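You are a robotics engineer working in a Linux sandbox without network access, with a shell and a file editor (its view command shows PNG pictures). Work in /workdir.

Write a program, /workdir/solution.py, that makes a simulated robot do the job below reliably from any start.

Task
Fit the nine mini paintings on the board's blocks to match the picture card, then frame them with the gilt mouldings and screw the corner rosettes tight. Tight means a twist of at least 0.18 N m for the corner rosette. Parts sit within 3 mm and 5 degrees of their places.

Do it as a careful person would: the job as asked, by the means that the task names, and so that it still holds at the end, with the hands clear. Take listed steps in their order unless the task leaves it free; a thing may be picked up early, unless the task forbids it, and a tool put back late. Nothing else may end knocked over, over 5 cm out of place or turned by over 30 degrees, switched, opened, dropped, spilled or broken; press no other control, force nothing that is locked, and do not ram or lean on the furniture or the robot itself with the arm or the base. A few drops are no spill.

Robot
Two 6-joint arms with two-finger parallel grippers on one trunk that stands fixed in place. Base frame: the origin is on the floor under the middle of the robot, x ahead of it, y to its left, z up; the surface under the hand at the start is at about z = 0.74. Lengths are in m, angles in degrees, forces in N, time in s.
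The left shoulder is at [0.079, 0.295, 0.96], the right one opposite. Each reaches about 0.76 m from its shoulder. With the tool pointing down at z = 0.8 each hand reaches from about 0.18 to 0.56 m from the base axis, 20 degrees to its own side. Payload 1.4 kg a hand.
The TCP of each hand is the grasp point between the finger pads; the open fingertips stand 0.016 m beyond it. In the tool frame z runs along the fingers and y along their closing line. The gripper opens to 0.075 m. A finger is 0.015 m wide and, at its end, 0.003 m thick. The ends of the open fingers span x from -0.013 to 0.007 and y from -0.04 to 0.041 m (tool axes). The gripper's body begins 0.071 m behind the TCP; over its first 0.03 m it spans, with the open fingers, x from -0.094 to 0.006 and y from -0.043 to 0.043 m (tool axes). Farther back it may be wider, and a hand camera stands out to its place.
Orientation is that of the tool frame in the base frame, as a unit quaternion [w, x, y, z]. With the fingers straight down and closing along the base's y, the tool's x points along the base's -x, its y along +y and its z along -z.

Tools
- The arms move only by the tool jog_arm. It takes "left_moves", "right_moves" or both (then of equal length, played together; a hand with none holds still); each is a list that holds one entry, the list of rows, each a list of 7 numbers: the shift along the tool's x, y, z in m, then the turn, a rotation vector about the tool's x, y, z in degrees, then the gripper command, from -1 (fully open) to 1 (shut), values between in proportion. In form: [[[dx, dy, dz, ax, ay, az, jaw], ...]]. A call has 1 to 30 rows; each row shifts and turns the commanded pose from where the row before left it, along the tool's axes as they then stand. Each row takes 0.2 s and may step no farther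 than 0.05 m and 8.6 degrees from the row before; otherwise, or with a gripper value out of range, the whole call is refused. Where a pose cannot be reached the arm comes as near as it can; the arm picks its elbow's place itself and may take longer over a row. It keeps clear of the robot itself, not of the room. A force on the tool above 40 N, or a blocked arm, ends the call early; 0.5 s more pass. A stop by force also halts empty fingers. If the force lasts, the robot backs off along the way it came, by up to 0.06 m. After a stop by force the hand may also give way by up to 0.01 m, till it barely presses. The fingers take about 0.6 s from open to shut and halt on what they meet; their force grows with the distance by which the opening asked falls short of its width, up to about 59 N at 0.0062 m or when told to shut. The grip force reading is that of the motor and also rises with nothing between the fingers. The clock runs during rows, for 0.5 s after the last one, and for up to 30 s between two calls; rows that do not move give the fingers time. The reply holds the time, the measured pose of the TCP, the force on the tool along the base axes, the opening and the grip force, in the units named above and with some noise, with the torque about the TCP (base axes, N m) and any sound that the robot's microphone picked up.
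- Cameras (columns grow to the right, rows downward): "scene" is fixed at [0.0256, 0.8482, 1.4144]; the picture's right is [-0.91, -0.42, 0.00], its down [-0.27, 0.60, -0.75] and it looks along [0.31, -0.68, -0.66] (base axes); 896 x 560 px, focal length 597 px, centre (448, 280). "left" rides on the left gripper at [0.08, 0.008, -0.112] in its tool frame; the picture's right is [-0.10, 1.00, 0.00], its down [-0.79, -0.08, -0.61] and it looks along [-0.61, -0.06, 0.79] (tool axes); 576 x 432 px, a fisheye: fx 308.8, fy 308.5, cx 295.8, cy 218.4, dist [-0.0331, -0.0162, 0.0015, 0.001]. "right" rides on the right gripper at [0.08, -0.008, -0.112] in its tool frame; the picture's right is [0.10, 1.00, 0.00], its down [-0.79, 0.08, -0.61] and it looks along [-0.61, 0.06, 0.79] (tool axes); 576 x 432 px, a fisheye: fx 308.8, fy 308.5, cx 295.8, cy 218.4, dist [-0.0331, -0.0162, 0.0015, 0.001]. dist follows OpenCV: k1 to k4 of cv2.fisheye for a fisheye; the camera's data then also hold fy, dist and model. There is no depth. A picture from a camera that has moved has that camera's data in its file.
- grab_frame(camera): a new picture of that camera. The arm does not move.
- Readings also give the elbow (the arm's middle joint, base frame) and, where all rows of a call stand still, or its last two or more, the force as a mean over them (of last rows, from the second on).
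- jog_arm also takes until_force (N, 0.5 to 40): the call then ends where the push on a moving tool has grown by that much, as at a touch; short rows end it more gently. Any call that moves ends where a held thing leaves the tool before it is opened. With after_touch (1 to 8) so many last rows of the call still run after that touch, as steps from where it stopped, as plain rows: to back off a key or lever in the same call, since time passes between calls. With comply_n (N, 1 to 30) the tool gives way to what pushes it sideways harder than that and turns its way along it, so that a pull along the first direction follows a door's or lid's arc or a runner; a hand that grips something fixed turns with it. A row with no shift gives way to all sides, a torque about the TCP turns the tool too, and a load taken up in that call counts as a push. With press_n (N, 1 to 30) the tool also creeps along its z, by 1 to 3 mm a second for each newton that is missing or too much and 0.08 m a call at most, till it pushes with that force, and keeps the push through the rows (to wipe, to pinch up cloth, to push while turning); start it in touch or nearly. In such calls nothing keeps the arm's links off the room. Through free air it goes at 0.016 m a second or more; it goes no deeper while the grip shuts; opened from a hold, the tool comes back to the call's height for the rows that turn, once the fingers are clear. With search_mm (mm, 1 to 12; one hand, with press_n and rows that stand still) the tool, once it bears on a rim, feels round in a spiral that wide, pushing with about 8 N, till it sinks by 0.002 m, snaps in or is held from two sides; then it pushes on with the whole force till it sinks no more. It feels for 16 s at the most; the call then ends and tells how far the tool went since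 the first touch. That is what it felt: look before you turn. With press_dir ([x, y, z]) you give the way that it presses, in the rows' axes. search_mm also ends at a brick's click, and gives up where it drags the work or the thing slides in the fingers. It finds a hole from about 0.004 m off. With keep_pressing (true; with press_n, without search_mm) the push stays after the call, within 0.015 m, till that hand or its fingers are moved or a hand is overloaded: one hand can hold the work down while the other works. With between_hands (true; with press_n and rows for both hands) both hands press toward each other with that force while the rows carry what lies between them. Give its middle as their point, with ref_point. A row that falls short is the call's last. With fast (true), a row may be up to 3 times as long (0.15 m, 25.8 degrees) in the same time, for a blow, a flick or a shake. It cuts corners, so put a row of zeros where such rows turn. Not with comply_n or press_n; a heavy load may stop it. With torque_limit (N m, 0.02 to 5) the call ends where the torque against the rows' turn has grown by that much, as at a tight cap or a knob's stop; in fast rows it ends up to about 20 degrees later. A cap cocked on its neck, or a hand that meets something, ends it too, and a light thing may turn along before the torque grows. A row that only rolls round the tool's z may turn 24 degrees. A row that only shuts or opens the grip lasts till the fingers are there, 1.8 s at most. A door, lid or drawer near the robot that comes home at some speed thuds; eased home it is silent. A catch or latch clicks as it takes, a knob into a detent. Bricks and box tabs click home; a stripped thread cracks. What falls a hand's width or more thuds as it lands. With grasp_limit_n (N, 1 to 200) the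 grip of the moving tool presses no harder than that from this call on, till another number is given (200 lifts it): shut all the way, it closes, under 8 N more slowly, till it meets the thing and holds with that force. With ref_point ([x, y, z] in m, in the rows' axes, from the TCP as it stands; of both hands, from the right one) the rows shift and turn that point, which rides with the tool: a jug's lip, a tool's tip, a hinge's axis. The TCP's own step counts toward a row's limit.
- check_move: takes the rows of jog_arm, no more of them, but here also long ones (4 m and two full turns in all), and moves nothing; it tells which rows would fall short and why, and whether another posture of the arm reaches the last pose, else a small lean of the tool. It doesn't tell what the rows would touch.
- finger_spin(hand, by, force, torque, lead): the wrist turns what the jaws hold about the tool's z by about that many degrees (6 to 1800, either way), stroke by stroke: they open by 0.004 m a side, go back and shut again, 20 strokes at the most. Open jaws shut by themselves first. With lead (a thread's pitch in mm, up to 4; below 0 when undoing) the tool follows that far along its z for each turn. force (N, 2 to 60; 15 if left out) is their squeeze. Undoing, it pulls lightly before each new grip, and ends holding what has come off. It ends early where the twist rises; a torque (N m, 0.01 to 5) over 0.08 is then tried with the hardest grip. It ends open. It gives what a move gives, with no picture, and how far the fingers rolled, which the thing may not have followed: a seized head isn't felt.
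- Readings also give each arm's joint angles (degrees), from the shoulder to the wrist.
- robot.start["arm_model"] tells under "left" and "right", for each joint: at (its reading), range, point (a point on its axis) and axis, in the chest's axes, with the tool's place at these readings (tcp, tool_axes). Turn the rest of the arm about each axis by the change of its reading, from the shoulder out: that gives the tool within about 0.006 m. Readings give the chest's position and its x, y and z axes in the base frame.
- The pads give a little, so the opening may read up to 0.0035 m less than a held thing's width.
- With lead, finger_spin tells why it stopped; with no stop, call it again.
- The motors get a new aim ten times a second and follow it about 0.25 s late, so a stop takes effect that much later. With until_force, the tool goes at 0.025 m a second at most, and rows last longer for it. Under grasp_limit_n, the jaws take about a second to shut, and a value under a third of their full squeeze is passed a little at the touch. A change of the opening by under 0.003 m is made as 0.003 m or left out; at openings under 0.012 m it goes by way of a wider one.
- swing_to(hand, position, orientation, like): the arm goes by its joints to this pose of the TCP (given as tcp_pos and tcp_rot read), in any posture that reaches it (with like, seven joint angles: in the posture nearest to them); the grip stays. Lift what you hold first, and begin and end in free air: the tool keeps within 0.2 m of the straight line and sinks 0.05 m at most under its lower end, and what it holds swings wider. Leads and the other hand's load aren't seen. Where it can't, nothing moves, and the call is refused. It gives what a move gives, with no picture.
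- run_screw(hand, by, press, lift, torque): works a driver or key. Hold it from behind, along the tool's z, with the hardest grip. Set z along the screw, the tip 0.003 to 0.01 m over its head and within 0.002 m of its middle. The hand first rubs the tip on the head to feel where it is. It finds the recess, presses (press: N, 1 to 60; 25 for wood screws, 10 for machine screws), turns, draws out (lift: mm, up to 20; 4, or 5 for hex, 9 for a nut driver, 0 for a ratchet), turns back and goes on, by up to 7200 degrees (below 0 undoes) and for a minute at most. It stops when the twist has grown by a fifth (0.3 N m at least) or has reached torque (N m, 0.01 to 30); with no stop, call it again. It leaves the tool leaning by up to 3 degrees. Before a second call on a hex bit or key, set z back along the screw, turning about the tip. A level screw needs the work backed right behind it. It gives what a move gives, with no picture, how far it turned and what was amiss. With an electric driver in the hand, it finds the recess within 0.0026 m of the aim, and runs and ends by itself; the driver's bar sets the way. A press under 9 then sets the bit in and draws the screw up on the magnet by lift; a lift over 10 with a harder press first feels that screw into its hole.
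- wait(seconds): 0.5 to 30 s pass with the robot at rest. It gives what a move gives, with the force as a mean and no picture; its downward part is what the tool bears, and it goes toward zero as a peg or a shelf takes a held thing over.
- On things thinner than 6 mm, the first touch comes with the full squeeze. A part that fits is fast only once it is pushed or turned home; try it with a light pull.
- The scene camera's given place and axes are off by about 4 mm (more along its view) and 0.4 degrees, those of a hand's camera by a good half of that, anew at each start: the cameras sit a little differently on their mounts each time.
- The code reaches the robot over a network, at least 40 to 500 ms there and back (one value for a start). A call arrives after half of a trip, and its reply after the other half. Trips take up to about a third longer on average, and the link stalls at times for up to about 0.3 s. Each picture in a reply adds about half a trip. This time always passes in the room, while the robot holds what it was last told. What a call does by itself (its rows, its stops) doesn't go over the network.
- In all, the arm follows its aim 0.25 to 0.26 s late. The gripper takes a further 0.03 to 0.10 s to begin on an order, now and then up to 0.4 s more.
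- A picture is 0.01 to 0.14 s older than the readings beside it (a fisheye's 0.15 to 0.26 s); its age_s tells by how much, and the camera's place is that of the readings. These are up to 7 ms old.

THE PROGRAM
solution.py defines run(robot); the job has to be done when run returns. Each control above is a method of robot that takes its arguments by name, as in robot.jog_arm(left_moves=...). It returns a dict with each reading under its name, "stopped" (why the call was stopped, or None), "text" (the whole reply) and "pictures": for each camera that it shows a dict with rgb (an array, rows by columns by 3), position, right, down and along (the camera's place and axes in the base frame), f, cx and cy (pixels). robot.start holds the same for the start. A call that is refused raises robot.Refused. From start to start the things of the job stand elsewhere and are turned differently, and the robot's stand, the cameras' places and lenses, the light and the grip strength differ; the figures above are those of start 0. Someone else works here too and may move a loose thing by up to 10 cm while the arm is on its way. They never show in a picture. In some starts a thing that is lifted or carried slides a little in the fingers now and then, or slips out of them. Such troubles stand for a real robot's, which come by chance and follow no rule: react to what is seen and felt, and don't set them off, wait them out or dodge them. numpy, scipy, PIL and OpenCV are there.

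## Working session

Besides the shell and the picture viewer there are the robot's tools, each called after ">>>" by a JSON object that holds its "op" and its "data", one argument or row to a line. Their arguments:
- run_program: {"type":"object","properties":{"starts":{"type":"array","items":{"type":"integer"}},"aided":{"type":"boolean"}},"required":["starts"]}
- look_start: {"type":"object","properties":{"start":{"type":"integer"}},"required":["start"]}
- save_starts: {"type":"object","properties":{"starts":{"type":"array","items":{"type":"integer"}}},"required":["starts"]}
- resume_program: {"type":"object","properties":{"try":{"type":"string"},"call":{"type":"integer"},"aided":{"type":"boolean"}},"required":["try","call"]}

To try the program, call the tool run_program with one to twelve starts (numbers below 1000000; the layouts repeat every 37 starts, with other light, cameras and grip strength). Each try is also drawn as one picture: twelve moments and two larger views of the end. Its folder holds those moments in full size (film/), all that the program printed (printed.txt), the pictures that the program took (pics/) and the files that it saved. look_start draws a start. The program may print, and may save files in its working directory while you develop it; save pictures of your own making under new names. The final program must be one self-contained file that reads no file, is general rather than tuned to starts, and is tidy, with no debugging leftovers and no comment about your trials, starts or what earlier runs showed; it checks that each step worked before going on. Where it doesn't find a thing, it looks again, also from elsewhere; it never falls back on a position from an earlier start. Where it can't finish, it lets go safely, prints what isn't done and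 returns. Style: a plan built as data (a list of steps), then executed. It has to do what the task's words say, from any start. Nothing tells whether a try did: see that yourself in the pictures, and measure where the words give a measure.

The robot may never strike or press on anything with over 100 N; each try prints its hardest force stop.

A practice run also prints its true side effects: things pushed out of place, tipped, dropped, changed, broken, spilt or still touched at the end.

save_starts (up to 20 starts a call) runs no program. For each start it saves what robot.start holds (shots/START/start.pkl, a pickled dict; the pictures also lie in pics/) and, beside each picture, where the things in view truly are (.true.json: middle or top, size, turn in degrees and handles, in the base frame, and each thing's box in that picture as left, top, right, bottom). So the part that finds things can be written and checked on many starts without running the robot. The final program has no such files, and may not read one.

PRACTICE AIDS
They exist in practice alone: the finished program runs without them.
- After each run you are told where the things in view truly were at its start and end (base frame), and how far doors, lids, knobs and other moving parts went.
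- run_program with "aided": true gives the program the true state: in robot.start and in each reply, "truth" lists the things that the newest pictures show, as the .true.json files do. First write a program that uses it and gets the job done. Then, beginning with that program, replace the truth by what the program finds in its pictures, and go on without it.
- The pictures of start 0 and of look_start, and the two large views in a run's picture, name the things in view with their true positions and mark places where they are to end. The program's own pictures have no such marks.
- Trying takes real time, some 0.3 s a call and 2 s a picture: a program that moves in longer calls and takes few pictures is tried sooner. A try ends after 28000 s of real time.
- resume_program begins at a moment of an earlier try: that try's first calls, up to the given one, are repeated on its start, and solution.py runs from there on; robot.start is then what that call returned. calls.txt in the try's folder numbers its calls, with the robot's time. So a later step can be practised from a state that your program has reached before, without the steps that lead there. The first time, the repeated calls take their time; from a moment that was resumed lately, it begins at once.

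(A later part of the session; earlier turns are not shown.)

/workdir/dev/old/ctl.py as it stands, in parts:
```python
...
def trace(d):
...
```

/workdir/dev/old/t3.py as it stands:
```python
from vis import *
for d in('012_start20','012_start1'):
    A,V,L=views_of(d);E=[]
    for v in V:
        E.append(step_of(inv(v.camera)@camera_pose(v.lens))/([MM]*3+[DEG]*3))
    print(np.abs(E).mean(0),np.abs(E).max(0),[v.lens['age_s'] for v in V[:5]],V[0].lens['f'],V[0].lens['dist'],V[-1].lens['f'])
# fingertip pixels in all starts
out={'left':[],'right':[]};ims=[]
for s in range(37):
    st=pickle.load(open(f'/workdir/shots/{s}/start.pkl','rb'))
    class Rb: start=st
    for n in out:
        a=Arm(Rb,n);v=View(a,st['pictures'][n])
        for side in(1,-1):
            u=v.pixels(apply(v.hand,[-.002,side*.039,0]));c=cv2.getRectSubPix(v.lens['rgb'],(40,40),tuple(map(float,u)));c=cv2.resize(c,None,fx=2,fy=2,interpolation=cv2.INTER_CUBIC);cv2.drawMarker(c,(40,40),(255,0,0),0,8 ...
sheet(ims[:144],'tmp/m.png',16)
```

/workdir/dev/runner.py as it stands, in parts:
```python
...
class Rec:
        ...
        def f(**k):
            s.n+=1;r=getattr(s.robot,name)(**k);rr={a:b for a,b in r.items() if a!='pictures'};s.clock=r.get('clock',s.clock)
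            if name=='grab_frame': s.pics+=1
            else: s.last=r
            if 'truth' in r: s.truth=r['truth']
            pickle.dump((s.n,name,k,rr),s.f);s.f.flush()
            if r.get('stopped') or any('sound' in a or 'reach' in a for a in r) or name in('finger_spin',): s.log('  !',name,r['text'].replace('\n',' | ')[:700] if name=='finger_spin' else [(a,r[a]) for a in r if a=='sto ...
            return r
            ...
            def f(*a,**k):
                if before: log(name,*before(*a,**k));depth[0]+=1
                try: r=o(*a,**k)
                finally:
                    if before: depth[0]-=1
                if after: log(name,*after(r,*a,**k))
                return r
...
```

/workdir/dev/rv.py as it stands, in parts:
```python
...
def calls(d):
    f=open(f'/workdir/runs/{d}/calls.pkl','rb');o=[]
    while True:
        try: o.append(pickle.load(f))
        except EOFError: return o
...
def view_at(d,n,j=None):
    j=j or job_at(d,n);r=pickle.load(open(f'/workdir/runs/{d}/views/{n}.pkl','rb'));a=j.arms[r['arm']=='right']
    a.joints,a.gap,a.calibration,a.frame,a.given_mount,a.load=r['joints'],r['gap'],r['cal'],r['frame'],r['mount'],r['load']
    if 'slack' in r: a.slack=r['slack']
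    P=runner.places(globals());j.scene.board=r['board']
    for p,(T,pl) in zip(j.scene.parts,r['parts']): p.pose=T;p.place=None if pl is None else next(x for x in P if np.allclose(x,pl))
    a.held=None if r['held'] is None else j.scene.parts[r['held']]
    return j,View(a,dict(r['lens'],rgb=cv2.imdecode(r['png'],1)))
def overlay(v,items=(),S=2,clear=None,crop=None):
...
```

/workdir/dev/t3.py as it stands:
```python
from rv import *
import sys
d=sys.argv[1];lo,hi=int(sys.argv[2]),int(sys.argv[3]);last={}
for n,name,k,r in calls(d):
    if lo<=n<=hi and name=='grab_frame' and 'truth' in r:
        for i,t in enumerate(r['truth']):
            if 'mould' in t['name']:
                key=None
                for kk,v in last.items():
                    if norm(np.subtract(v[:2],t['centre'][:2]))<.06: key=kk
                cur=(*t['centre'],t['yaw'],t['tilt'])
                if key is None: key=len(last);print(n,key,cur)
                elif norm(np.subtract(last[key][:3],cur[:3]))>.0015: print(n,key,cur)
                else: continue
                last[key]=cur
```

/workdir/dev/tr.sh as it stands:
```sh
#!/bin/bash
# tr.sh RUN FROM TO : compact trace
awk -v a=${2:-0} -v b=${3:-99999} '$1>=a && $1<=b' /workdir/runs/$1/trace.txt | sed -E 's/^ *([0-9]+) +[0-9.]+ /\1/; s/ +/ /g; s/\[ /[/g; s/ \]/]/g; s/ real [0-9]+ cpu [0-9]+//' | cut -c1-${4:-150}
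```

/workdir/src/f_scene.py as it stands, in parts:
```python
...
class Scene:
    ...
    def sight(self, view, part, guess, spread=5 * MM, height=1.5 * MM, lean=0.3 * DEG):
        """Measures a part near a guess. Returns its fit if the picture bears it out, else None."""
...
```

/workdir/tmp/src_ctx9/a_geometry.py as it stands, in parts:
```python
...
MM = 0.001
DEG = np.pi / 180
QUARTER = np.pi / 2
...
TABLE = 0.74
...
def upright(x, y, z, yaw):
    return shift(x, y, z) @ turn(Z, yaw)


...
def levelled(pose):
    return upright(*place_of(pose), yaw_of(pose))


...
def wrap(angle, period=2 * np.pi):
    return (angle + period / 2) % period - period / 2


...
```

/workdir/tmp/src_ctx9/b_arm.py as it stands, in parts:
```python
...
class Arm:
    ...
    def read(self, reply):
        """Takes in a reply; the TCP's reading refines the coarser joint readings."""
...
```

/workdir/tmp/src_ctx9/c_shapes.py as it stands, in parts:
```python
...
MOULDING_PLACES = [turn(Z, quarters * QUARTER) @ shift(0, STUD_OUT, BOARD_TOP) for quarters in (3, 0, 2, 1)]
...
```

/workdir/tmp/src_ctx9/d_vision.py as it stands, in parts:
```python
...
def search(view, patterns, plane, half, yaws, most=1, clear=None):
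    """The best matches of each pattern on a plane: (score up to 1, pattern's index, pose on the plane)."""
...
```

View /workdir/tmp/a.png

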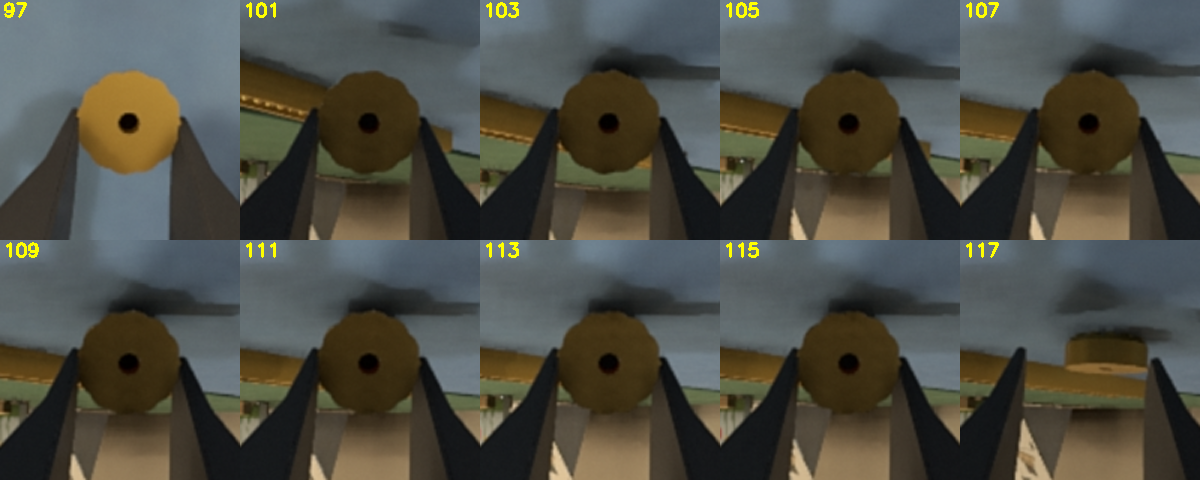

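```bash
cd /workdir/dev; python - <<'EOF'
from rv import *
for n,name,k,r in calls('035_start0'):
    if (1666<=n<=1720) and name!='grab_frame':
        arm='left' if 'left_moves' in k or k.get('hand')=='left' else 'right' if 'right_moves' in k else arm
        print(n,len(k.get(arm+'_moves',[[]])[0]),r[arm+'_tcp_pos'][2],'q',r[arm+'_joint angles'][4:],r[arm+'_gripper_width'],'F',r[arm+'_wrist_force'],'T',r[arm+'_ft_torque'])
EOF
```

```text
1666 5 0.7831 q [34.1, 78.7, -63.8] 0.0519 F [0.2, 0.2, -0.4] T [-0.01, 0.03, 0.01]
1667 2 0.784 q [34.3, 78.7, -63.6] 0.0519 F [0.5, 0.2, -0.4] T [-0.01, -0.02, 0.0]
1668 2 0.7852 q [33.6, 78.7, -63.7] 0.0519 F [-0.1, 0.0, 0.8] T [-0.03, -0.01, 0.03]
1669 2 0.7852 q [33.6, 78.7, -63.5] 0.0297 F [1.2, 0.3, 0.9] T [-0.06, 0.09, 0.0]
1670 25 0.7853 q [28.6, 93.1, 27.0] 0.0297 F [0.6, 1.1, -0.1] T [-0.11, 0.02, -0.1]
1671 0 0.7852 q [28.6, 93.1, 27.0] 0.0297 F [-1.0, 0.1, 0.0] T [0.0, -0.02, -0.07]
1672 4 0.7852 q [28.6, 93.2, 27.3] 0.0297 F [0.0, -1.0, 0.2] T [0.14, 0.04, 0.15]
1673 4 0.7851 q [28.7, 93.5, 28.5] 0.0297 F [1.0, -1.6, 1.2] T [0.09, -0.02, 0.21]
1674 4 0.7851 q [29.0, 93.8, 30.1] 0.0297 F [0.5, -1.3, 1.8] T [0.15, 0.0, 0.28]
1675 4 0.7852 q [29.1, 94.0, 31.8] 0.0297 F [0.5, -0.7, 0.3] T [-0.08, 0.0, 0.27]
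1676 4 0.7852 q [29.3, 94.3, 33.3] 0.0297 F [0.6, -0.5, -0.8] T [0.13, 0.02, 0.36]
1677 4 0.7852 q [29.3, 94.6, 34.9] 0.0297 F [0.9, -0.7, -0.4] T [-0.1, 0.04, 0.4]
1678 2 0.7852 q [29.3, 94.6, 34.7] 0.0297 F [0.5, -0.4, -1.6] T [0.1, 0.02, 0.02]
1679 2 0.7853 q [29.3, 94.5, 34.6] 0.0519 F [-0.2, 0.5, 0.6] T [0.02, 0.03, -0.04]
1680 10 0.7974 q [36.1, 78.3, -64.5] 0.0519 F [-0.1, -0.3, -0.4] T [0.0, 0.02, -0.03]
1682 5 0.7828 q [33.4, 78.6, -64.3] 0.0519 F [0.0, -0.2, 0.3] T [-0.02, 0.03, 0.0]
1683 2 0.7823 q [33.1, 78.8, -64.3] 0.0309 F [-0.4, -1.1, 2.4] T [0.1, -0.13, -0.02]
1684 4 0.7823 q [33.0, 78.8, -64.1] 0.0309 F [-0.4, -1.1, 0.3] T [0.16, -0.23, 0.19]
1685 4 0.7824 q [32.7, 78.8, -62.6] 0.0306 F [1.1, -0.3, -0.4] T [-0.1, 0.22, 0.25]
1686 4 0.7825 q [32.3, 79.2, -60.3] 0.0306 F [1.3, -0.6, -0.4] T [-0.1, 0.22, 0.27]
1687 4 0.7826 q [32.0, 79.1, -58.4] 0.0306 F [0.9, -0.6, -4.4] T [0.01, -0.07, 0.18]
1688 4 0.7825 q [31.5, 79.2, -55.8] 0.0303 F [-0.4, -0.3, -4.0] T [0.01, -0.04, 0.11]
1689 2 0.7825 q [31.6, 79.2, -55.8] 0.0303 F [0.1, 0.2, -2.5] T [-0.06, 0.07, -0.07]
1690 2 0.7825 q [31.6, 79.2, -56.0] 0.0522 F [-0.6, -0.5, -0.8] T [0.01, 0.0, 0.01]
1691 4 0.7969 q [36.1, 78.5, -64.0] 0.0522 F [0.2, 0.6, -0.5] T [-0.01, -0.03, 0.04]
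1693 2 0.797 q [36.1, 78.8, -63.2] 0.0522 F [0.2, 0.8, -0.1] T [-0.01, 0.0, 0.02]
1694 5 0.7821 q [33.2, 78.9, -62.5] 0.0522 F [0.2, -0.2, -0.1] T [-0.04, 0.01, 0.01]
1695 2 0.7823 q [33.4, 78.9, -62.5] 0.0522 F [-1.4, -0.6, -0.6] T [-0.03, 0.0, 0.0]
1696 2 0.7837 q [33.6, 78.8, -62.6] 0.0522 F [-0.8, 0.4, -0.2] T [0.03, -0.03, -0.01]
1697 2 0.7854 q [33.2, 78.8, -62.6] 0.0522 F [-0.6, 0.6, -0.3] T [-0.01, 0.02, -0.01]
1698 2 0.7855 q [33.5, 78.7, -62.5] 0.0306 F [-1.1, -0.6, 0.6] T [0.03, -0.11, 0.03]
1699 25 0.7854 q [33.1, 78.5, -60.8] 0.03 F [-0.8, 0.3, 2.0] T [0.1, -0.21, -0.13]
1700 0 0.7853 q [33.1, 78.5, -60.8] 0.03 F [-1.3, 0.1, 0.3] T [0.17, -0.24, -0.13]
1701 4 0.7855 q [33.0, 78.5, -60.2] 0.03 F [-0.4, 0.7, 0.2] T [-0.12, 0.19, 0.05]
1702 4 0.7854 q [32.8, 78.6, -59.1] 0.03 F [0.8, 1.8, 0.4] T [-0.03, 0.15, 0.21]
1703 4 0.7853 q [32.4, 78.9, -57.2] 0.03 F [0.3, 0.1, 3.0] T [-0.01, 0.06, 0.3]
1704 4 0.7853 q [32.2, 79.1, -55.6] 0.03 F [-0.1, 1.1, 2.1] T [0.03, 0.04, 0.33]
1705 4 0.7856 q [31.9, 79.4, -53.5] 0.0297 F [-0.4, 1.0, 2.3] T [-0.03, -0.02, 0.33]
1706 4 0.7855 q [31.6, 79.5, -51.8] 0.0297 F [0.5, 0.2, 4.7] T [0.0, 0.06, 0.37]
1707 4 0.7855 q [31.3, 79.8, -50.1] 0.0297 F [0.4, 0.5, 3.5] T [-0.01, 0.06, 0.43]
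1708 2 0.7856 q [31.3, 79.7, -50.3] 0.0297 F [-0.9, 1.2, 3.5] T [0.06, -0.17, 0.08]
1709 2 0.7846 q [31.3, 79.8, -50.3] 0.0519 F [0.1, -0.4, 0.9] T [0.0, -0.03, 0.0]
1710 4 0.7938 q [36.3, 79.0, -63.3] 0.0519 F [0.0, 0.2, 0.1] T [-0.01, -0.03, 0.0]
1712 5 0.7833 q [33.8, 79.0, -62.8] 0.0519 F [-1.0, 0.0, 0.7] T [-0.01, 0.02, -0.03]
1713 2 0.7834 q [33.5, 78.9, -62.8] 0.0519 F [0.0, -0.8, 0.0] T [-0.01, -0.01, 0.01]
1714 2 0.7834 q [33.3, 78.9, -62.8] 0.0309 F [0.4, -0.7, -0.5] T [0.0, -0.05, 0.0]
1715 4 0.7834 q [33.3, 79.1, -62.5] 0.0309 F [-0.1, 0.2, -0.1] T [-0.01, 0.08, 0.23]
1716 4 0.7833 q [33.0, 79.3, -60.8] 0.0306 F [-0.1, -0.2, -0.3] T [-0.02, 0.06, 0.27]
1717 4 0.7833 q [32.6, 79.4, -58.6] 0.0306 F [0.5, 0.7, 1.1] T [-0.08, 0.11, 0.22]
1718 4 0.7833 q [32.2, 79.7, -56.0] 0.0303 F [-1.1, 0.1, -0.1] T [-0.02, 0.05, 0.21]
1719 4 0.7833 q [31.9, 80.1, -53.6] 0.0303 F [0.2, -0.3, -0.3] T [0.02, -0.07, 0.07]
1720 2 0.7833 q [31.9, 80.1, -53.6] 0.0303 F [0.1, -0.5, 2.3] T [-0.01, -0.05, 0.03]
```

```bash
cd /workdir; dev/tr.sh 035_start0 960 1125 120 | grep -v "see_work\|sight\|lower" | cut -c1-100 | head -50; cd dev; cat t4.py | head -20
```

```text
960 look_at left (0.287 0.021 0.883 h-1 t5) eye [7. 82. 254.] n1040 s0.92
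960 gaps [3.9 0.4] n66 s1.00
960 ===== start rosette 4
960 take right rosette 10 from (0.599 -0.050 0.741 h30 t30) to (0.529 -0.171 0.743 h-32 t30) stage e
978 grasp gap 0.0306
981 see_load [-7.8 -2.3] p28.4 s0.89
981 lay_down (0.528 -0.170 0.740 h-32 t0)
983 see_load [-7.7 -2.4] p27.7 s0.94
989 take right rosette 10 from (0.528 -0.170 0.744 h-32 t10) to (0.514 -0.089 0.776 h136 t10) final 
998 grasp gap 0.0306
1000 see_load [-0.1 -2.1] p8.8 s0.96
1008 touch -1.2 kin [0.4 1.4 -1.9] Fz 4.0
1014 touch -0.0 kin [-0.3 -2.6 -0.] Fz 0.4
1020 touch -0.5 kin [1.2 0.1 -1.2] Fz 3.7
1026 touch -0.5 kin [0.6 1.8 -1.] Fz 2.9
1032 touch 0.2 kin [-0.3 -1.1 0.3] Fz -0.3
1038 touch -0.7 kin [-0.2 0.4 -1.2] Fz 3.9
1043 touch 0.0 kin [0.9 -0.5 -0.3] Fz 1.0
1048 touch -1.0 kin [0.1 0.4 -1.] Fz -0.1
1052 touch -0.3 kin [-2.5 0.3 -0.4] Fz 3.3
1058 touch -0.7 kin [-0.4 -1.2 -0.7] Fz 0.6
1064 touch -0.0 kin [-0.7 -1.3 0.1] Fz -0.3
1068 touch -0.2 kin [-0.1 0.3 -0.2] Fz 0.2
1074 touch 1.1 kin [-0.6 -1.4 1.2] Fz 0.2
1080 touch -0.6 kin [-1.7 -0. -0.3] Fz -0.4
1086 touch -0.0 kin [0.4 1. -0.2] Fz 1.0
1091 touch 0.9 kin [-0.6 -1.7 1.] Fz 0.0
1097 touch -1.2 kin [-0.4 -1.2 -1.5] Fz 1.8
1099 is_fast True Fz -4.1 z-2.1
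1105 sits True [0.9 -0.2 -1.2 0. 0. -0.] n32 s1.00 B [400.8 26.3 741.1 0.3]
1105 ===== check moulding 1
1108 look_at right (0.491 0.018 0.877 h15 t20) eye [46. -138. 217.] n417 s0.86
1108 gaps [-0.9 20.] n77 s0.96
1108 nudge 0.06 0.002
1117 look_at right (0.496 0.011 0.878 h30 t20) eye [68. -134. 218.] n496 s0.84
1117 gaps [14.1 15.7] n69 s0.90
1117 nudge 0.00 0.002
from rv import *
import sys,glob,re,os
for d in sorted(glob.glob('/workdir/runs/03[13]_*')):
    d=os.path.basename(d);tr=open(f'/workdir/runs/{d}/trace.txt').read().splitlines()
    ev=[(int(l.split()[0]),l) for l in tr if re.match(r' *\d+ ',l)]
    steps=[(n,l.split('=====')[1].split(' real')[0].strip()) for n,l in ev if '=====' in l]
    last={};out=[];pn=0
    for n,name,k,r in calls(d):
        if name=='grab_frame' and 'truth' in r:
            st=[s for m,s in steps if m<n];st=st[-1] if st else ''
            b=[t for t in r['truth'] if 'board' in t['name']]
            if not b: continue
            B=upright(*b[0]['centre'][:2],TABLE,wrap(b[0]['yaw']*DEG,QUARTER));ch=[]
            for t in r['truth']:
                if 'mould' in t['name']:
                    T=inv(B)@upright(*t['centre'],t['yaw']*DEG);k=min(range(4),key=lambda k:norm((MOULDING_PLACES[k]-T)[:2,3]));E=inv(MOULDING_PLACES[k])@T
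                    if norm(E[:2,3])<.06:
                        if k in last and abs(E[1,3]-last[k])>.0016 and 'start ros' in st: ch.append('M%d %.0f>%.0f'%(k,last[k]/MM,E[1,3]/MM))
                        last[k]=E[1,3]
            if ch: out.append((n,st[-1],ch,[l.split()[3] for m,l in ev if pn<m<=n and ' touch' in l]))
```

```bash
cd /workdir; for s in 0 3 4 5 7 8; do echo "== $s"; dev/tr.sh 035_start$s 0 9999 | awk '/=====/{if(l)printf "%s | ", l; l=""; if ($0~/start ros/) l="R"; if ($0~/tighten/) l="T"; if ($0~/check mould/) l="c"$5; if ($0~/lay mould/) l="L"$5} /gaps/{gsub(/ n[0-9]+.*/,""); $1="";$2=""; l=l $0} /nudge/{l=l" N"} /touch/{l=l"."} END{print l}' | sed 's/  */ /g; s/\[ */[/g' ; done | cut -c1-1500
```

```text
== 0
L1 [1.9 2.6] | L2 [2.8 2.9] | L3 [1.6 4.3] | L4 [4.9 2.5] N [3.7 2.2] | R | c1 [1.7 2.6] | c2 [2.7 3.2] | c3 [1.7 4.3] | c4 [4. 2.4] | R..... | c1 [1.9 2.9] | c2 [2.6 2.7] | c3 [1.9 2.8] | c4 [4. 2.5] | R.... | c1 [1.4 1.9] | c2 [0.5 3.6] | c3 [2.1 3.9] | c4 [7.2 3.4] N [3.9 0.4] | R................. | c1 [-0.9 20.] N [14.1 15.7] N [14.2 14.1] N [14.1 13.9] N [13.9 13.7] N [13.7 13.4] N | L1 | L1 | L1 [3.6 0.2] | c2 [0.5 4.2] | c3 [1.7 5.6] N [1.3 2.9] | c4 [3.7 1.7] | R.... | c2 [0.4 3.9] N [-0.7 -0.5] | c3 [1.3 2.2] N [-0.3 -0.4] | c4 [3.8 1.8] N [-0.5 -0.1] | c1 [3.1 1.3] N [-0.1 -0.7] | T | c2 [0.3 -0.] | c3 [0.6 0.] | c4 [-0.1 0.3] | c1 [-0.6 -0.3] | T | c2 [0.2 0.] | c3 [0.5 0.5] | c4 [-0. 0.] | c1 [-0.3 -1.4] | T | 
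== 3
L1 [1.9 2.3] | L2 | L3 [-0.5 2.] | L4 [1.3 1.9] | L2 | L2 [1.9 1.] | R... | c1 [2.8 1.4] | c2 [1.6 0.8] | c3 [5.7 1.5] N [1.7 1.] | c4 [1. 1.7] | R..... | c1 [1.7 1.] | c2 [1.7 0.2] | c3 [2.5 0.9] | c4 [1.1 1.7] | R... | c1 [1.4 0.6] | c2 [1.6 0.2] | c3 [2.1 0.7] | c4 [1.2 1.9] | R.... | c1 [1.6 0.9] N [-1. -1.] | c2 [1.5 0.5] N [-0.9 -0.1] | c3 [2.1 0.8] N [-0.4 -0.5] | c4 [1.1 1.8] N [-1.2 -0.8] | T | c1 [-1.2 -0.7] | c2 [-0.8 0.1] | c3 [-0.4 0.] | c4 [-0.6 0.3] | T | c1 [-0.8 -0.9] | c2 [-0.4 -0.] | c3 [-0.1 -0.3] | c4 [-0.1 0.4] | T | c1 [-0.8 -0.9] | c2 [-0.4 0.1] | c3 [-0.1 -0.4] | c4 [-0.1 0.4] | T | c1 [-0.2 -0.9] | c2 [-0.4 0.2] | c3 [0.3 -0.1] | c4 [-0.1 0.5] | 
== 4
L1 [3.5 1.4] | L2 [5.4 3.1] N [0.5 2.1] | L3 | L4 [3.7 3.2] | L3 [-0.2 1.8] | R...... | c1 [4.5 1.4] N [0. -1.1] | c2 [1.9 1.1] | c3 [0.1 1.5] | c4 [4.4 1.8] | R... | c1 [0.5 -0.9] | c2 [1.8 1.] | c3 [0.2 1.4] | c4 [5.3 2.3] N [0.1 0.1] | R.... | c1 [0.3 -1.] | c2 [1.8 1.3] | c3 [-0.1 1.2] | c4 [1.3 1.2] | R.... | c1 [-0.3 1.2] N [-0.4 -1.2] | c2 [2.2 0.7] N [0.3 -0.3] | c3 [-0.1 0.4] | c4 [1.4 1.1] N [0.1 0.5] | T | c1 [-0.1 -1.2] | c2 [0.7 -0.1] | c3 [-0.2 0.7] | c4 [0.2 0.9] | T | c1 [-0.4 -1.1] | c2 [0.9 0.3] | c3 [0. 0.6] | c4 [0.2 0.8] | T | c1 [-0.2 -1.5] | c2 [1.1 0.2] | c3 [-0. 0.5] | c4 [0.3 0.9] | T | c1 [0.1 -1.5] | c2 [1.1 -0.] | c3 [0.4 0.5] | c4 [0.4 0.8] | 
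== 5
L1 [2.3 4.1] | L2 [1.4 2.3] | L3 [0.1 0.4] | L4 [4.8 4.9] N [0.7 0.9] | R.... | c1 [2.9 4.3] | c2 [1.8 2.1] | c3 [0.7 1.] | c4 [-0. 0.2] | R...... | c1 [3.3 3.4] | c2 [3.1 1.6] | c3 [0.8 1.6] | c4 [-0.2 0.8] | R | c1 [3.1 3.3] | c2 [3.1 1.6] | c3 [0.7 1.6] | c4 [-0.3 0.9] | R... | c1 [3. 3.6] | c2 [3.3 1.5] | c3 [0.7 1.6] | c4 [1.5 0.8] | R... | c1 [3.2 3.1] N [-1.2 -1.5] | c2 [3.3 1.4] N [-0.1 0.3] | c3 [0.9 1.6] N [-0.2 0.3] | c4 [2.1 1.] N [0.4 0.9] | T | c1 [-1.1 -1.] | c2 [0.1 0.3] | c3 [0.1 1.1] N [0. 0.3] | c4 [0.2 0.5] | T | c1 [-0.9 -1.3] | c2 [0.5 0.4] | c3 [0.3 0.4] | c4 [0.4 0.5] | T | c1 [-1. -1.6] | c2 [0.7 0.4] | c3 [0.4 0.6] | c4 [0.5 0.6] | T | c1 [-1. -1.] | c2 [0.6 0.7] | c3 [0.2 0.5] | c4 [0.6 0.6] | T | c1 [-0.9 -1.3] | c2 [0.7 0.6] | c3 [0.5 0.5] | c4 [0.9 0.5] | 
== 7
L1 [0. -0.4] | L2 [2.5 2.7] | L3 [1.5 1.9] | L4 [1.9 0.7] | R............. | c1 [1.2 -0.1] | c2 [3.3 0.8] | c3 [2.5 0.5] | c4 [1.1 2.9] | R..... | c1 [0.3 0.] | c2 [3.2 0.8] | c3 [2.4 0.5] | c4 [1.1 3.] | R... | c1 [1.1 -0.1] | c2 [3.3 0.8] | c3 [2.5 0.5] | c4 [1.1 2.9] | R... | c1 [0.2 -1.] | c2 [3.1 1.1] N [0.2 -0.1] | c3 [1.9 1.4] N [-0. 0.5] | c4 [0.8 3.6] N [0.5 0.9] | T | c1 [0.4 -0.3] | c2 [0.4 0.1] | c3 [0. 0.6] | c4 [0.6 1.2] N [0.6 1.1] | T | c1 [0.2 -0.2] | c2 [0.4 0.4] | c3 [0. 0.8] | c4 [0.7 1.2] | T | c1 [0.4 -0.4] | c2 [0.9 0.2] | c3 [0.3 0.7] | c4 [1. 1.1] | T | c1 [0.8 -0.3] | c2 [1. 0.2] | c3 [0.5 0.8] | c4 [1. 0.9] | 
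== 8
L1 | L2 [4.8 2.2] N [0.1 1.4] | L3 [-1.3 2.5] | L4 [2.6 4.2] | L1 | L1 [2.3 4.7] N [2.4 -1.2] | R | c1 [1.9 -0.4] | c2 [0. 1.6] | c3 [-0.6 2.] | c4 [2.5 3.9] | R... | c1 [6.3 4.] N [-0.8 2.4] | c2 [-0.4 1.8] | c3 [0.2 4.1] | c4 [2.1 3.4] | R........ | c1 [-1. 1.7] | c2 [-0. 0.7] | c3 [1. 4.1] | c4 [1.9 3.3] | R.......... | c1 [-0.1 2.5] | c2 [0.3 -0.5] | c3 [2.1 5.1] N [1.3 -1.3] | c4 [2.1 1.7] | R... | c1 [1.3 1.9] N [0.2 -1.8] | c2 [0.3 -0.2] | c3 [1.2 -0.9] N [-1.5 -0.8] | c4 [2.2 1.4] N [-0.9 0.4] | T | c1 [0.2 -1.] | c2 [0.2 -0.2] | c3 [-1.4 -0.6] | c4 [-0.8 0.7] | T | c1 [0.1 -1.] | c2 [0.1 -0.1] | c3 [-1.5 -0.5] | c4 [-0.7 0.8] | T | c1 [-1.1 0.1] | c2 [0.1 0.1] | c3 [-1.4 -0.5] | c4 [-0.8 0.6] | T | c1 [-1.4 0.] | c2 [-0.1 0.1] | c3 [-1.6 -0.4] | c4 [-1.2 0.5] | 
```

```bash
cd /workdir; dev/tr.sh 035_start0 1000 1105 140 | grep "see_work" | cut -c1-100| head -24; cd dev; python t3.py 035_start0 1000 1110 | cut -c1-150 | uniq -f1 | head -20
```

```text
1003 see_work [2.7 0.4 21.9 0.3 -0.3 135.2] B [397.7 26.7 0.1] n221 s0.84 F [-0.7 0. 0.2] L [0. -2.1
1006 see_work [2.7 3.9 8. -0.1 0. 134.9] B [398.1 26.7 0.5] n135 s0.82 F [0.4 -0.5 0.1] L [0. -2.1] 
1011 see_work [-6. -0.2 3.5 0.5 0.1 135.1] B [398.8 25.8 -0.1] n177 s0.83 F [1.2 1. -0.5] L [0.1 -2.
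1017 see_work [2.9 1.4 10. -0.6 -1.1 134.4] B [397.6 27.1 0.4] n139 s0.78 F [-1.4 -0.5 0.2] L [-0.3 
1023 see_work [-0.8 3.5 4.3 0.1 0. 135.4] B [398.5 26.2 -0.] n154 s0.83 F [0.2 0. -0.7] L [-0.3 -1.5
1029 see_work [-3.2 -1.6 1.9 0.9 0.4 134.8] B [398.8 25.9 -0.1] n166 s0.88 F [-0.6 0.3 -0.7] L [-0.2
1035 see_work [1.1 -0.6 6.6 -0.1 0.1 134.6] B [398. 26.9 0.3] n146 s0.82 F [0.6 0. -0.8] L [-1.6 -1.
1041 see_work [-1.1 1.1 6.7 0. -0.5 135.] B [397.4 27.6 0.1] n168 s0.84 F [0.8 0. -0.3] L [-1.8 -1.5
1046 see_work [-1.1 7. 7.6 0.1 -0.3 134.9] B [399.8 25.3 0.1] n158 s0.84 F [-0.9 -1.1 0.3] L [-1.8 -
1051 see_work [-1.2 -1.3 7. 0.4 -0. 135.] B [398.8 26.4 -0.1] n171 s0.83 F [1.8 0.2 -0.7] L [-1.8 -1
1055 see_work [0.6 1. 8.8 0. -0.4 134.7] B [397.7 27.2 0.2] n157 s0.81 F [-0.4 -0.4 0.5] L [-1.7 -1.
1061 see_work [-2.8 3.9 8.8 -0.1 -0.5 135.2] B [398.8 26.1 -0.1] n175 s0.82 F [1.4 0.2 -0.3] L [-1.8
1067 see_work [-1.4 -0.3 6.2 -0.1 -0.4 134.5] B [399.1 26.1 -0.1] n159 s0.83 F [-1.1 -0.2 0.] L [-1.
1071 see_work [0.2 0.5 8.6 -0. 0.1 134.8] B [397.6 27.2 0.1] n158 s0.81 F [-1.2 -1.4 -0.7] L [-1.7 -
1077 see_work [0.4 5.2 7.3 -0.3 -0.7 134.7] B [399.4 25.7 0.1] n142 s0.84 F [0.4 0.6 0.4] L [-1.7 -1
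1083 see_work [1.5 1. 5.1 0.2 -0.2 134.7] B [397.1 27. 0.4] n149 s0.86 F [0.3 0.6 -0.4] L [-1.2 -1.5
1089 see_work [-2.2 4. 4.6 0.6 -0.1 135.2] B [397.8 26.7 0.2] n162 s0.84 F [-1.2 -1.1 -0.1] L [-1.1 
1094 see_work [-0.2 4.2 6. 0. -0.3 134.6] B [399.3 25.3 0.2] n140 s0.83 F [-1.4 -1. -0.5] L [-1. -1.
1000 0 (0.269, 0.023, 0.759, -90.0, 0)
1000 1 (0.503, 0.026, 0.759, 91.0, 0)
1000 2 (0.384, 0.142, 0.759, -178.0, 0)
1000 3 (0.388, -0.092, 0.759, 1.0, 0)
1105 1 (0.512, 0.015, 0.759, 96.0, 0)
```

```bash
cd /workdir; grep -n "SETBACK" runs/035_start3/trace.txt runs/035_start8/trace.txt runs/035_start4/trace.txt | cut -c1-140; n=$(grep "SETBACK.*between" runs/035_start3/trace.txt | head -1 | awk '{print $1}'); dev/tr.sh 035_start3 $((n-42)) $n 130 | grep -v "sight\|lower"
```

```text
runs/035_start3/trace.txt:138: 339  567.0  SETBACK Setback('the painting is not where it was')
runs/035_start3/trace.txt:162: 380  629.4  SETBACK Setback('stopped in row 5 (left hand): the held thing left the tool; the commanded pose i
runs/035_start3/trace.txt:261: 612 1000.5  SETBACK Setback('the moulding does not go between its studs')
runs/035_start3/trace.txt:335: 770 1236.5  SETBACK Setback('the moulding does not go between its studs')
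runs/035_start8/trace.txt:139: 344  503.8  SETBACK Setback('the painting is not where it was')
runs/035_start8/trace.txt:235: 600  826.6  SETBACK Setback('the board is not where it was')
runs/035_start8/trace.txt:331: 824 1121.1  SETBACK Setback('the board is not where it was')
runs/035_start8/trace.txt:375: 942 1284.6  SETBACK Setback('the rosette is not where it was')
runs/035_start4/trace.txt:303: 753 1210.2  SETBACK Setback('the moulding is not where it was')
570 see_work [-1.5 10.7 31.8 0.4 0.1 0.1] B [393.4 24.9 -0.1] n1001 s0.96 F [-0.6 -0.9 -0.5] L -
576 see_work [-1.7 10.3 13. -0.1 0.4 0.4] B [392.2 23.7 -0.2] n908 s0.94 F [0.2 -1.6 2.] L -
582 see_work [-1.6 10.4 13.1 -0. 0.3 0.4] B [392.4 23.9 -0.2] n905 s0.94 F [0.9 0.6 4.9] L -
588 see_work [-1.6 10.5 13.1 -0. 0.3 0.4] B [392.4 23.9 -0.2] n911 s0.94 F [0.6 0.4 4.3] L -
588 steer
591 see_work [-1.4 10.5 15. 2. -0.6 0.3] B [392.2 22. -0.1] n891 s0.93 F [1. 2.2 2.8] L -
594 see_work [-0.6 7.9 14.8 3.2 -0.4 0.] B [392.1 21.6 -0.1] n874 s0.93 F [1.4 2.3 4.3] L -
597 see_work [-0.4 7.6 14. 3.4 -0.2 -0.] B [391.8 21.3 -0.1] n872 s0.93 F [-0.1 0.5 7.2] L -
600 see_work [-0. 7.6 14.1 3.3 -0.4 0.] B [391.6 21. -0.2] n869 s0.93 F [-1.1 -0.9 6.2] L -
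603 see_work [0.5 7.5 14.1 3.1 -0.4 0.1] B [391.6 21.2 -0.1] n879 s0.94 F [-2.2 -0.8 6.3] L -
606 see_work [0.6 7.5 14.1 2.7 -0.4 0.2] B [392.2 20.9 -0.2] n883 s0.94 F [-2.4 0. 6.7] L -
609 see_work [1.3 7.5 14. 2.8 -0.5 0.2] B [391.9 21.3 -0.1] n880 s0.93 F [-0.7 -0.2 6.7] L -
612 see_work [1.6 7.4 14. 3.1 -0.5 0.2] B [391.8 21.2 -0.1] n883 s0.94 F [-0.7 0.1 6.] L -
612 SETBACK Setback('the moulding does not go between its studs')
612 ===== recover
```

```bash
cd /workdir; dev/tr.sh 035_start3 540 570 130; dev/tr.sh 035_start3 712 745 130 | grep -v "lower"; cd dev;  python t3.py 035_start3 540 590 | cut -c1-150 ; python rv.py 035_start3 576,612 2 1.0
```

```text
545 look_at right (0.482 0.015 0.881 h15 t20) eye [45. -133. 219.] n382 s0.85
545 gaps [1.9 2.3] n83 s0.99
545 ===== lay moulding 2
545 take right moulding 11 from (0.296 -0.313 0.746 h-1 t10) to (0.338 0.137 0.760 h0 t10) final e1.0
547 sight moulding OK [4.3 0. -0.5 -0.1 0.2 -0.1] n166 s0.90
551 sight moulding OK [1.8 -0.1 -0.2 -0. 0.2 -0.] n163 s0.88
553 lower [-1.3 -0.4 -0.9 0.1 0.4 0.1] True
556 grasp gap 0.023
558 see_load -
561 see_work [0.9 0.3 42.9 0.4 0.1 0.3] B [392.1 22.4 -0.] n1039 s0.98 F [-1.4 -1.8 -0.1] L -
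567 see_work [-1.8 9.9 29. 0.1 0.2 0.1] B [392.9 24.3 -0.1] n983 s0.96 F [-0.6 -1.5 -0.2] L -
570 see_work [-1.5 10.7 31.8 0.4 0.1 0.1] B [393.4 24.9 -0.1] n1001 s0.96 F [-0.6 -0.9 -0.5] L -
714 sight moulding OK [1.8 0.4 0. 0. 0.2 0.] n102 s0.94
719 grasp gap 0.023
721 see_load [-53.3 -5.5] p0.2 s0.92
721 lay_down (0.284 -0.202 0.740 h-50 t0)
723 see_load [-53.1 -5.3] p0.4 s0.92
729 take left moulding 9 from (0.249 -0.160 0.747 h-50 t10) to (0.337 0.136 0.759 h0 t10) final e0.4
733 sight moulding OK [-1.7 -0.9 -1.9 0.1 -0.5 0.1] n144 s0.78
739 sight moulding OK [0.5 -0.5 -3.4 0.2 0.3 -0.2] n156 s0.84
744 grasp gap 0.023
542 0 (0.346, -0.189, 0.747, -2.0, 0)
542 1 (0.331, -0.248, 0.747, -177.0, 0)
542 2 (0.358, -0.312, 0.747, 179.0, 0)
542 3 (0.516, 0.023, 0.759, 90.0, 0)
558 2 (0.36, -0.312, 0.794, 179.0, 0)
561 4 (0.394, 0.137, 0.803, -180.0, 0)
567 4 (0.391, 0.146, 0.789, 180.0, 0)
570 4 (0.391, 0.147, 0.792, 180.0, 0)
576 4 (0.39, 0.147, 0.77, 180.0, 6)
```

View /workdir/tmp/a.png

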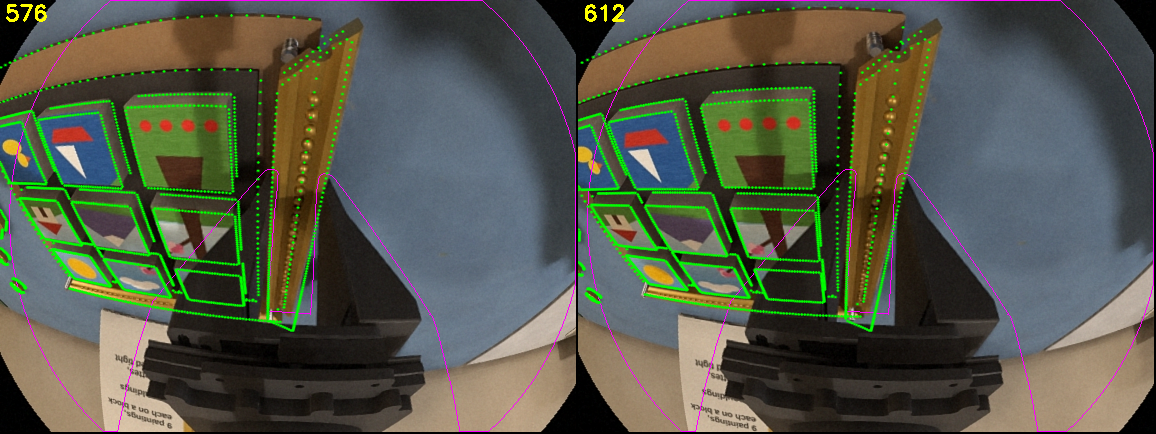

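```bash
cd /workdir/dev; cat > t10.py <<'EOF'
from rv import *
import sys,glob,re,os
for d in sorted(sum((glob.glob('/workdir/runs/'+p) for p in sys.argv[1:]),[])):
    d=os.path.basename(d);tr=open(f'/workdir/runs/{d}/trace.txt').read().splitlines();C={n:r for n,name,k,r in calls(d) if name=='grab_frame'};out=[];lay=False;cnt=0;sights=[]
    for l in tr:
        if '=====' in l: lay='lay mould' in l
        if lay and ' take ' in l: cnt=0;sights=[];tk=l.split()[3][0]
        if lay and 'sight moulding' in l: sights.append((int(l.split()[0]),re.search(r'\[ *([-\d.]+)',l).group(1)))
        if lay and 'see_work' in l:
            cnt+=1
            if cnt==2:
                n=int(l.split()[0]);x=float(re.search(r'\[ *([-\d.]+)',l).group(1));T=C[n]['truth']
                b=[t for t in T if 'board' in t['name']];m=[t for t in T if 'mould' in t['name'] and t['centre'][2]>.775]
                if b and m:
                    B=upright(*b[0]['centre'][:2],TABLE,wrap(b[0]['yaw']*DEG,QUARTER));M=inv(B)@upright(*m[0]['centre'],0);k=min(range(4),key=lambda k:norm((MOULDING_PLACES[k]-M)[:2,3]))
                    out.append('%s%d M%d %+.1f%s'%(tk,sights[-1][0],k,(inv(MOULDING_PLACES[k])@M)[0,3]/MM-x,'?' if l.rstrip().endswith('L -') else ''))
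    if out: print(d,' | '.join(out))
EOF
python t10.py '033*' '035*'; python - <<'EOF'
from rv import *
ims=[]
for n in (547,551):
    j,v=view_at('035_start3',n);p=j.scene.parts[11];f=j.scene.sight(v,p,levelled(p.pose),7*MM,3*MM,1*DEG)
    ims.append(overlay(v,[(p.shape,f.pose)],S=2)[:,300:850])
cv2.imwrite('/workdir/tmp/a.png',np.hstack(ims)[...,::-1])
EOF
```

```text
033_start1 r458 M0 +0.9? | r502 M1 -0.4? | r562 M2 -0.0? | r589 M3 -0.4?
033_start2 r479 M1 +0.3? | r525 M2 +1.7? | r557 M3 -0.4? | r647 M0 +1.3?
033_start20 r473 M0 +1.6? | r517 M1 +0.6? | r552 M2 +0.1? | r589 M3 +0.5?
033_start22 r462 M0 -0.3? | r530 M1 -1.2? | r594 M2 +0.2? | r621 M3 -2.3?
033_start23 r405 M0 +0.2? | r441 M1 -2.8? | r503 M2 +0.1? | r558 M3 -2.2?
033_start32 r468 M0 +1.0? | r511 M1 -0.6? | r554 M2 +0.0? | r593 M3 -0.0?
033_start9 r587 M0 +2.0? | r647 M1 -0.3? | r699 M2 -0.2? | r733 M3 -1.4?
035_start0 l575 M0 -2.3? | r645 M1 -0.6? | r691 M2 +0.9? | r751 M3 -0.4? | l1205 M0 -0.5?
035_start3 r508 M0 +1.0? | r551 M1 -6.2? | r633 M2 -1.1? | r673 M3 -2.3? | l739 M1 -0.3? | l789 M1 -1.6?
035_start4 r657 M0 -0.3? | r712 M1 -2.2? | r764 M3 -0.2? | r813 M2 +0.5?
035_start5 r378 M0 +2.0? | r427 M1 -1.6? | r493 M2 +1.0? | r539 M3 -0.5?
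035_start7 r607 M0 -0.9? | r647 M1 -0.2? | r695 M2 -0.5? | r750 M3 -1.2?
035_start8 r548 M0 +1.1? | r639 M1 -1.6? | r692 M2 +0.8? | l734 M3 -2.0? | r774 M0 +0.5? | r867 M0 +1.5?
```

View /workdir/tmp/a.png

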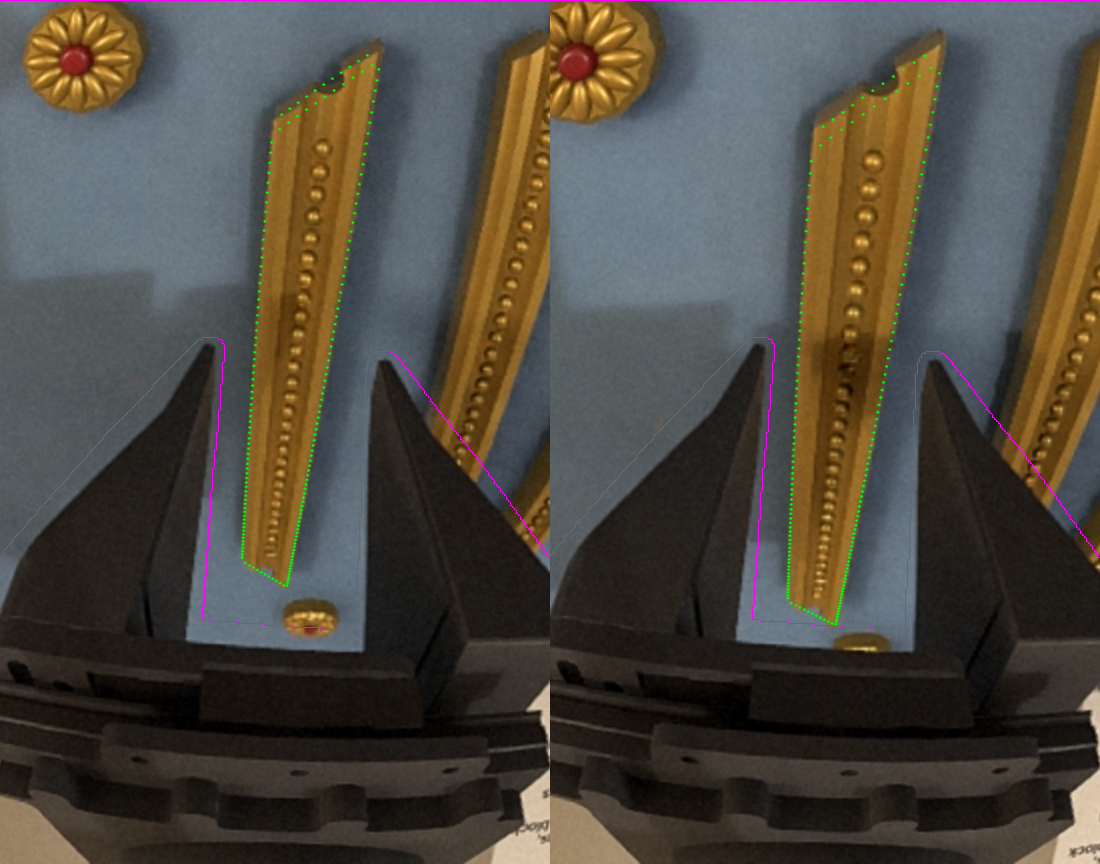

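```bash
cd /workdir; dev/tr.sh 035_start3 746 770 115 | grep -v "lower"; dev/tr.sh 035_start8 575 606 115 | grep -v "lower"; dev/tr.sh 035_start8 806 826 115 | grep -v lower; cd dev;  python t3.py 035_start3 746 772 | cut -c1-150 | tail -4 
```

```text
747 see_load [49.6 -12.5] p11.0 s0.92
749 see_work [-1.2 1.5 45.7 0.7 0.1 0.2] B [391.4 21.2 -0.1] n911 s0.89 F [0.3 0. 0.9] L -
751 see_work [-1.7 10.5 31.2 0.1 -0.1 -0.1] B [392.6 21.9 0.] n906 s0.92 F [1.8 -0.9 1.3] L -
754 see_work [0.7 11. 5.2 -0.1 0. 0.1] B [392.2 22.3 -0.] n806 s0.92 F [-0.6 -0.3 0.1] L -
754 steer
756 see_work [1.3 2.5 2.2 0.6 0. -0.] B [391.5 22. -0.] n762 s0.91 F [-1.7 1. -0.3] L -
758 see_work [1.3 2.6 2.3 1.1 -0. 0.1] B [391.5 21.1 -0.1] n765 s0.92 F [0. 2.8 0.8] L -
760 see_work [1.3 2.7 2.1 2. 0.2 0.1] B [391.2 21. -0.1] n762 s0.92 F [-0.9 3.5 0.5] L -
762 see_work [1.3 2.8 2. 2.1 0.4 0.1] B [390.9 21.2 -0.1] n768 s0.93 F [-0.9 2.9 1.7] L -
764 see_work [0.7 2.8 2.5 2. -0.3 0.2] B [391.1 20.8 -0.1] n757 s0.92 F [1.7 2.1 -0.1] L -
766 see_work [0.6 2.9 2.6 2.2 -0.2 0.2] B [390.8 20.8 -0.1] n763 s0.92 F [-0.3 2.7 0.9] L -
768 see_work [0.8 2.7 2.2 2.5 0.3 0.] B [391.4 20.9 0.] n749 s0.91 F [-0.5 2.8 4.] L -
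770 see_work [0.6 3. 2.9 2.2 -0.4 0.2] B [391.7 20.6 -0.] n754 s0.91 F [-0.1 2. -0.1] L -
770 SETBACK Setback('the moulding does not go between its studs')
770 ===== recover
579 see_work [0.7 10.2 38.7 1.2 0.7 -0.7] B [418.5 8.9 0.6] n851 s0.73 F [1.4 0.5 -1.] L -
585 see_work [1.5 5.9 2.9 -0.1 0.2 0.5] B [420.9 9.9 0.4] n613 s0.69 F [0.7 0.7 -0.4] L -
591 see_work [0.8 8.9 6.1 0.1 -0. 0.3] B [418.7 8.8 0.4] n635 s0.69 F [-0.8 -0.5 -0.5] L -
597 see_work [2.5 7.2 4.8 -0.1 0. -0.] B [420.8 9.7 0.4] n625 s0.69 F [1. 1.3 -1.9] L -
597 steer
600 SETBACK Setback('the board is not where it was')
600 ===== recover
809 see_work [-0.6 7.8 5.2 -0.1 0.2 -0.2] B [420.4 8.5 0.3] n624 s0.76 F [-0.1 0.9 0.5] L -
815 see_work [2. 6.2 1.2 -0.4 -0.2 -0.] B [420.5 8.4 0.2] n606 s0.75 F [0.2 -0.3 0.4] L -
821 see_work [2.5 7. -0.1 -0.5 -0.3 -0.] B [419.4 7.9 0.2] n609 s0.76 F [1.1 0.1 0.5] L -
821 steer
824 SETBACK Setback('the board is not where it was')
824 ===== recover
749 4 (0.397, 0.138, 0.806, -179.0, 1)
751 4 (0.397, 0.147, 0.791, -180.0, 1)
754 4 (0.399, 0.148, 0.766, -180.0, 1)
756 4 (0.4, 0.139, 0.763, -180.0, 1)
```

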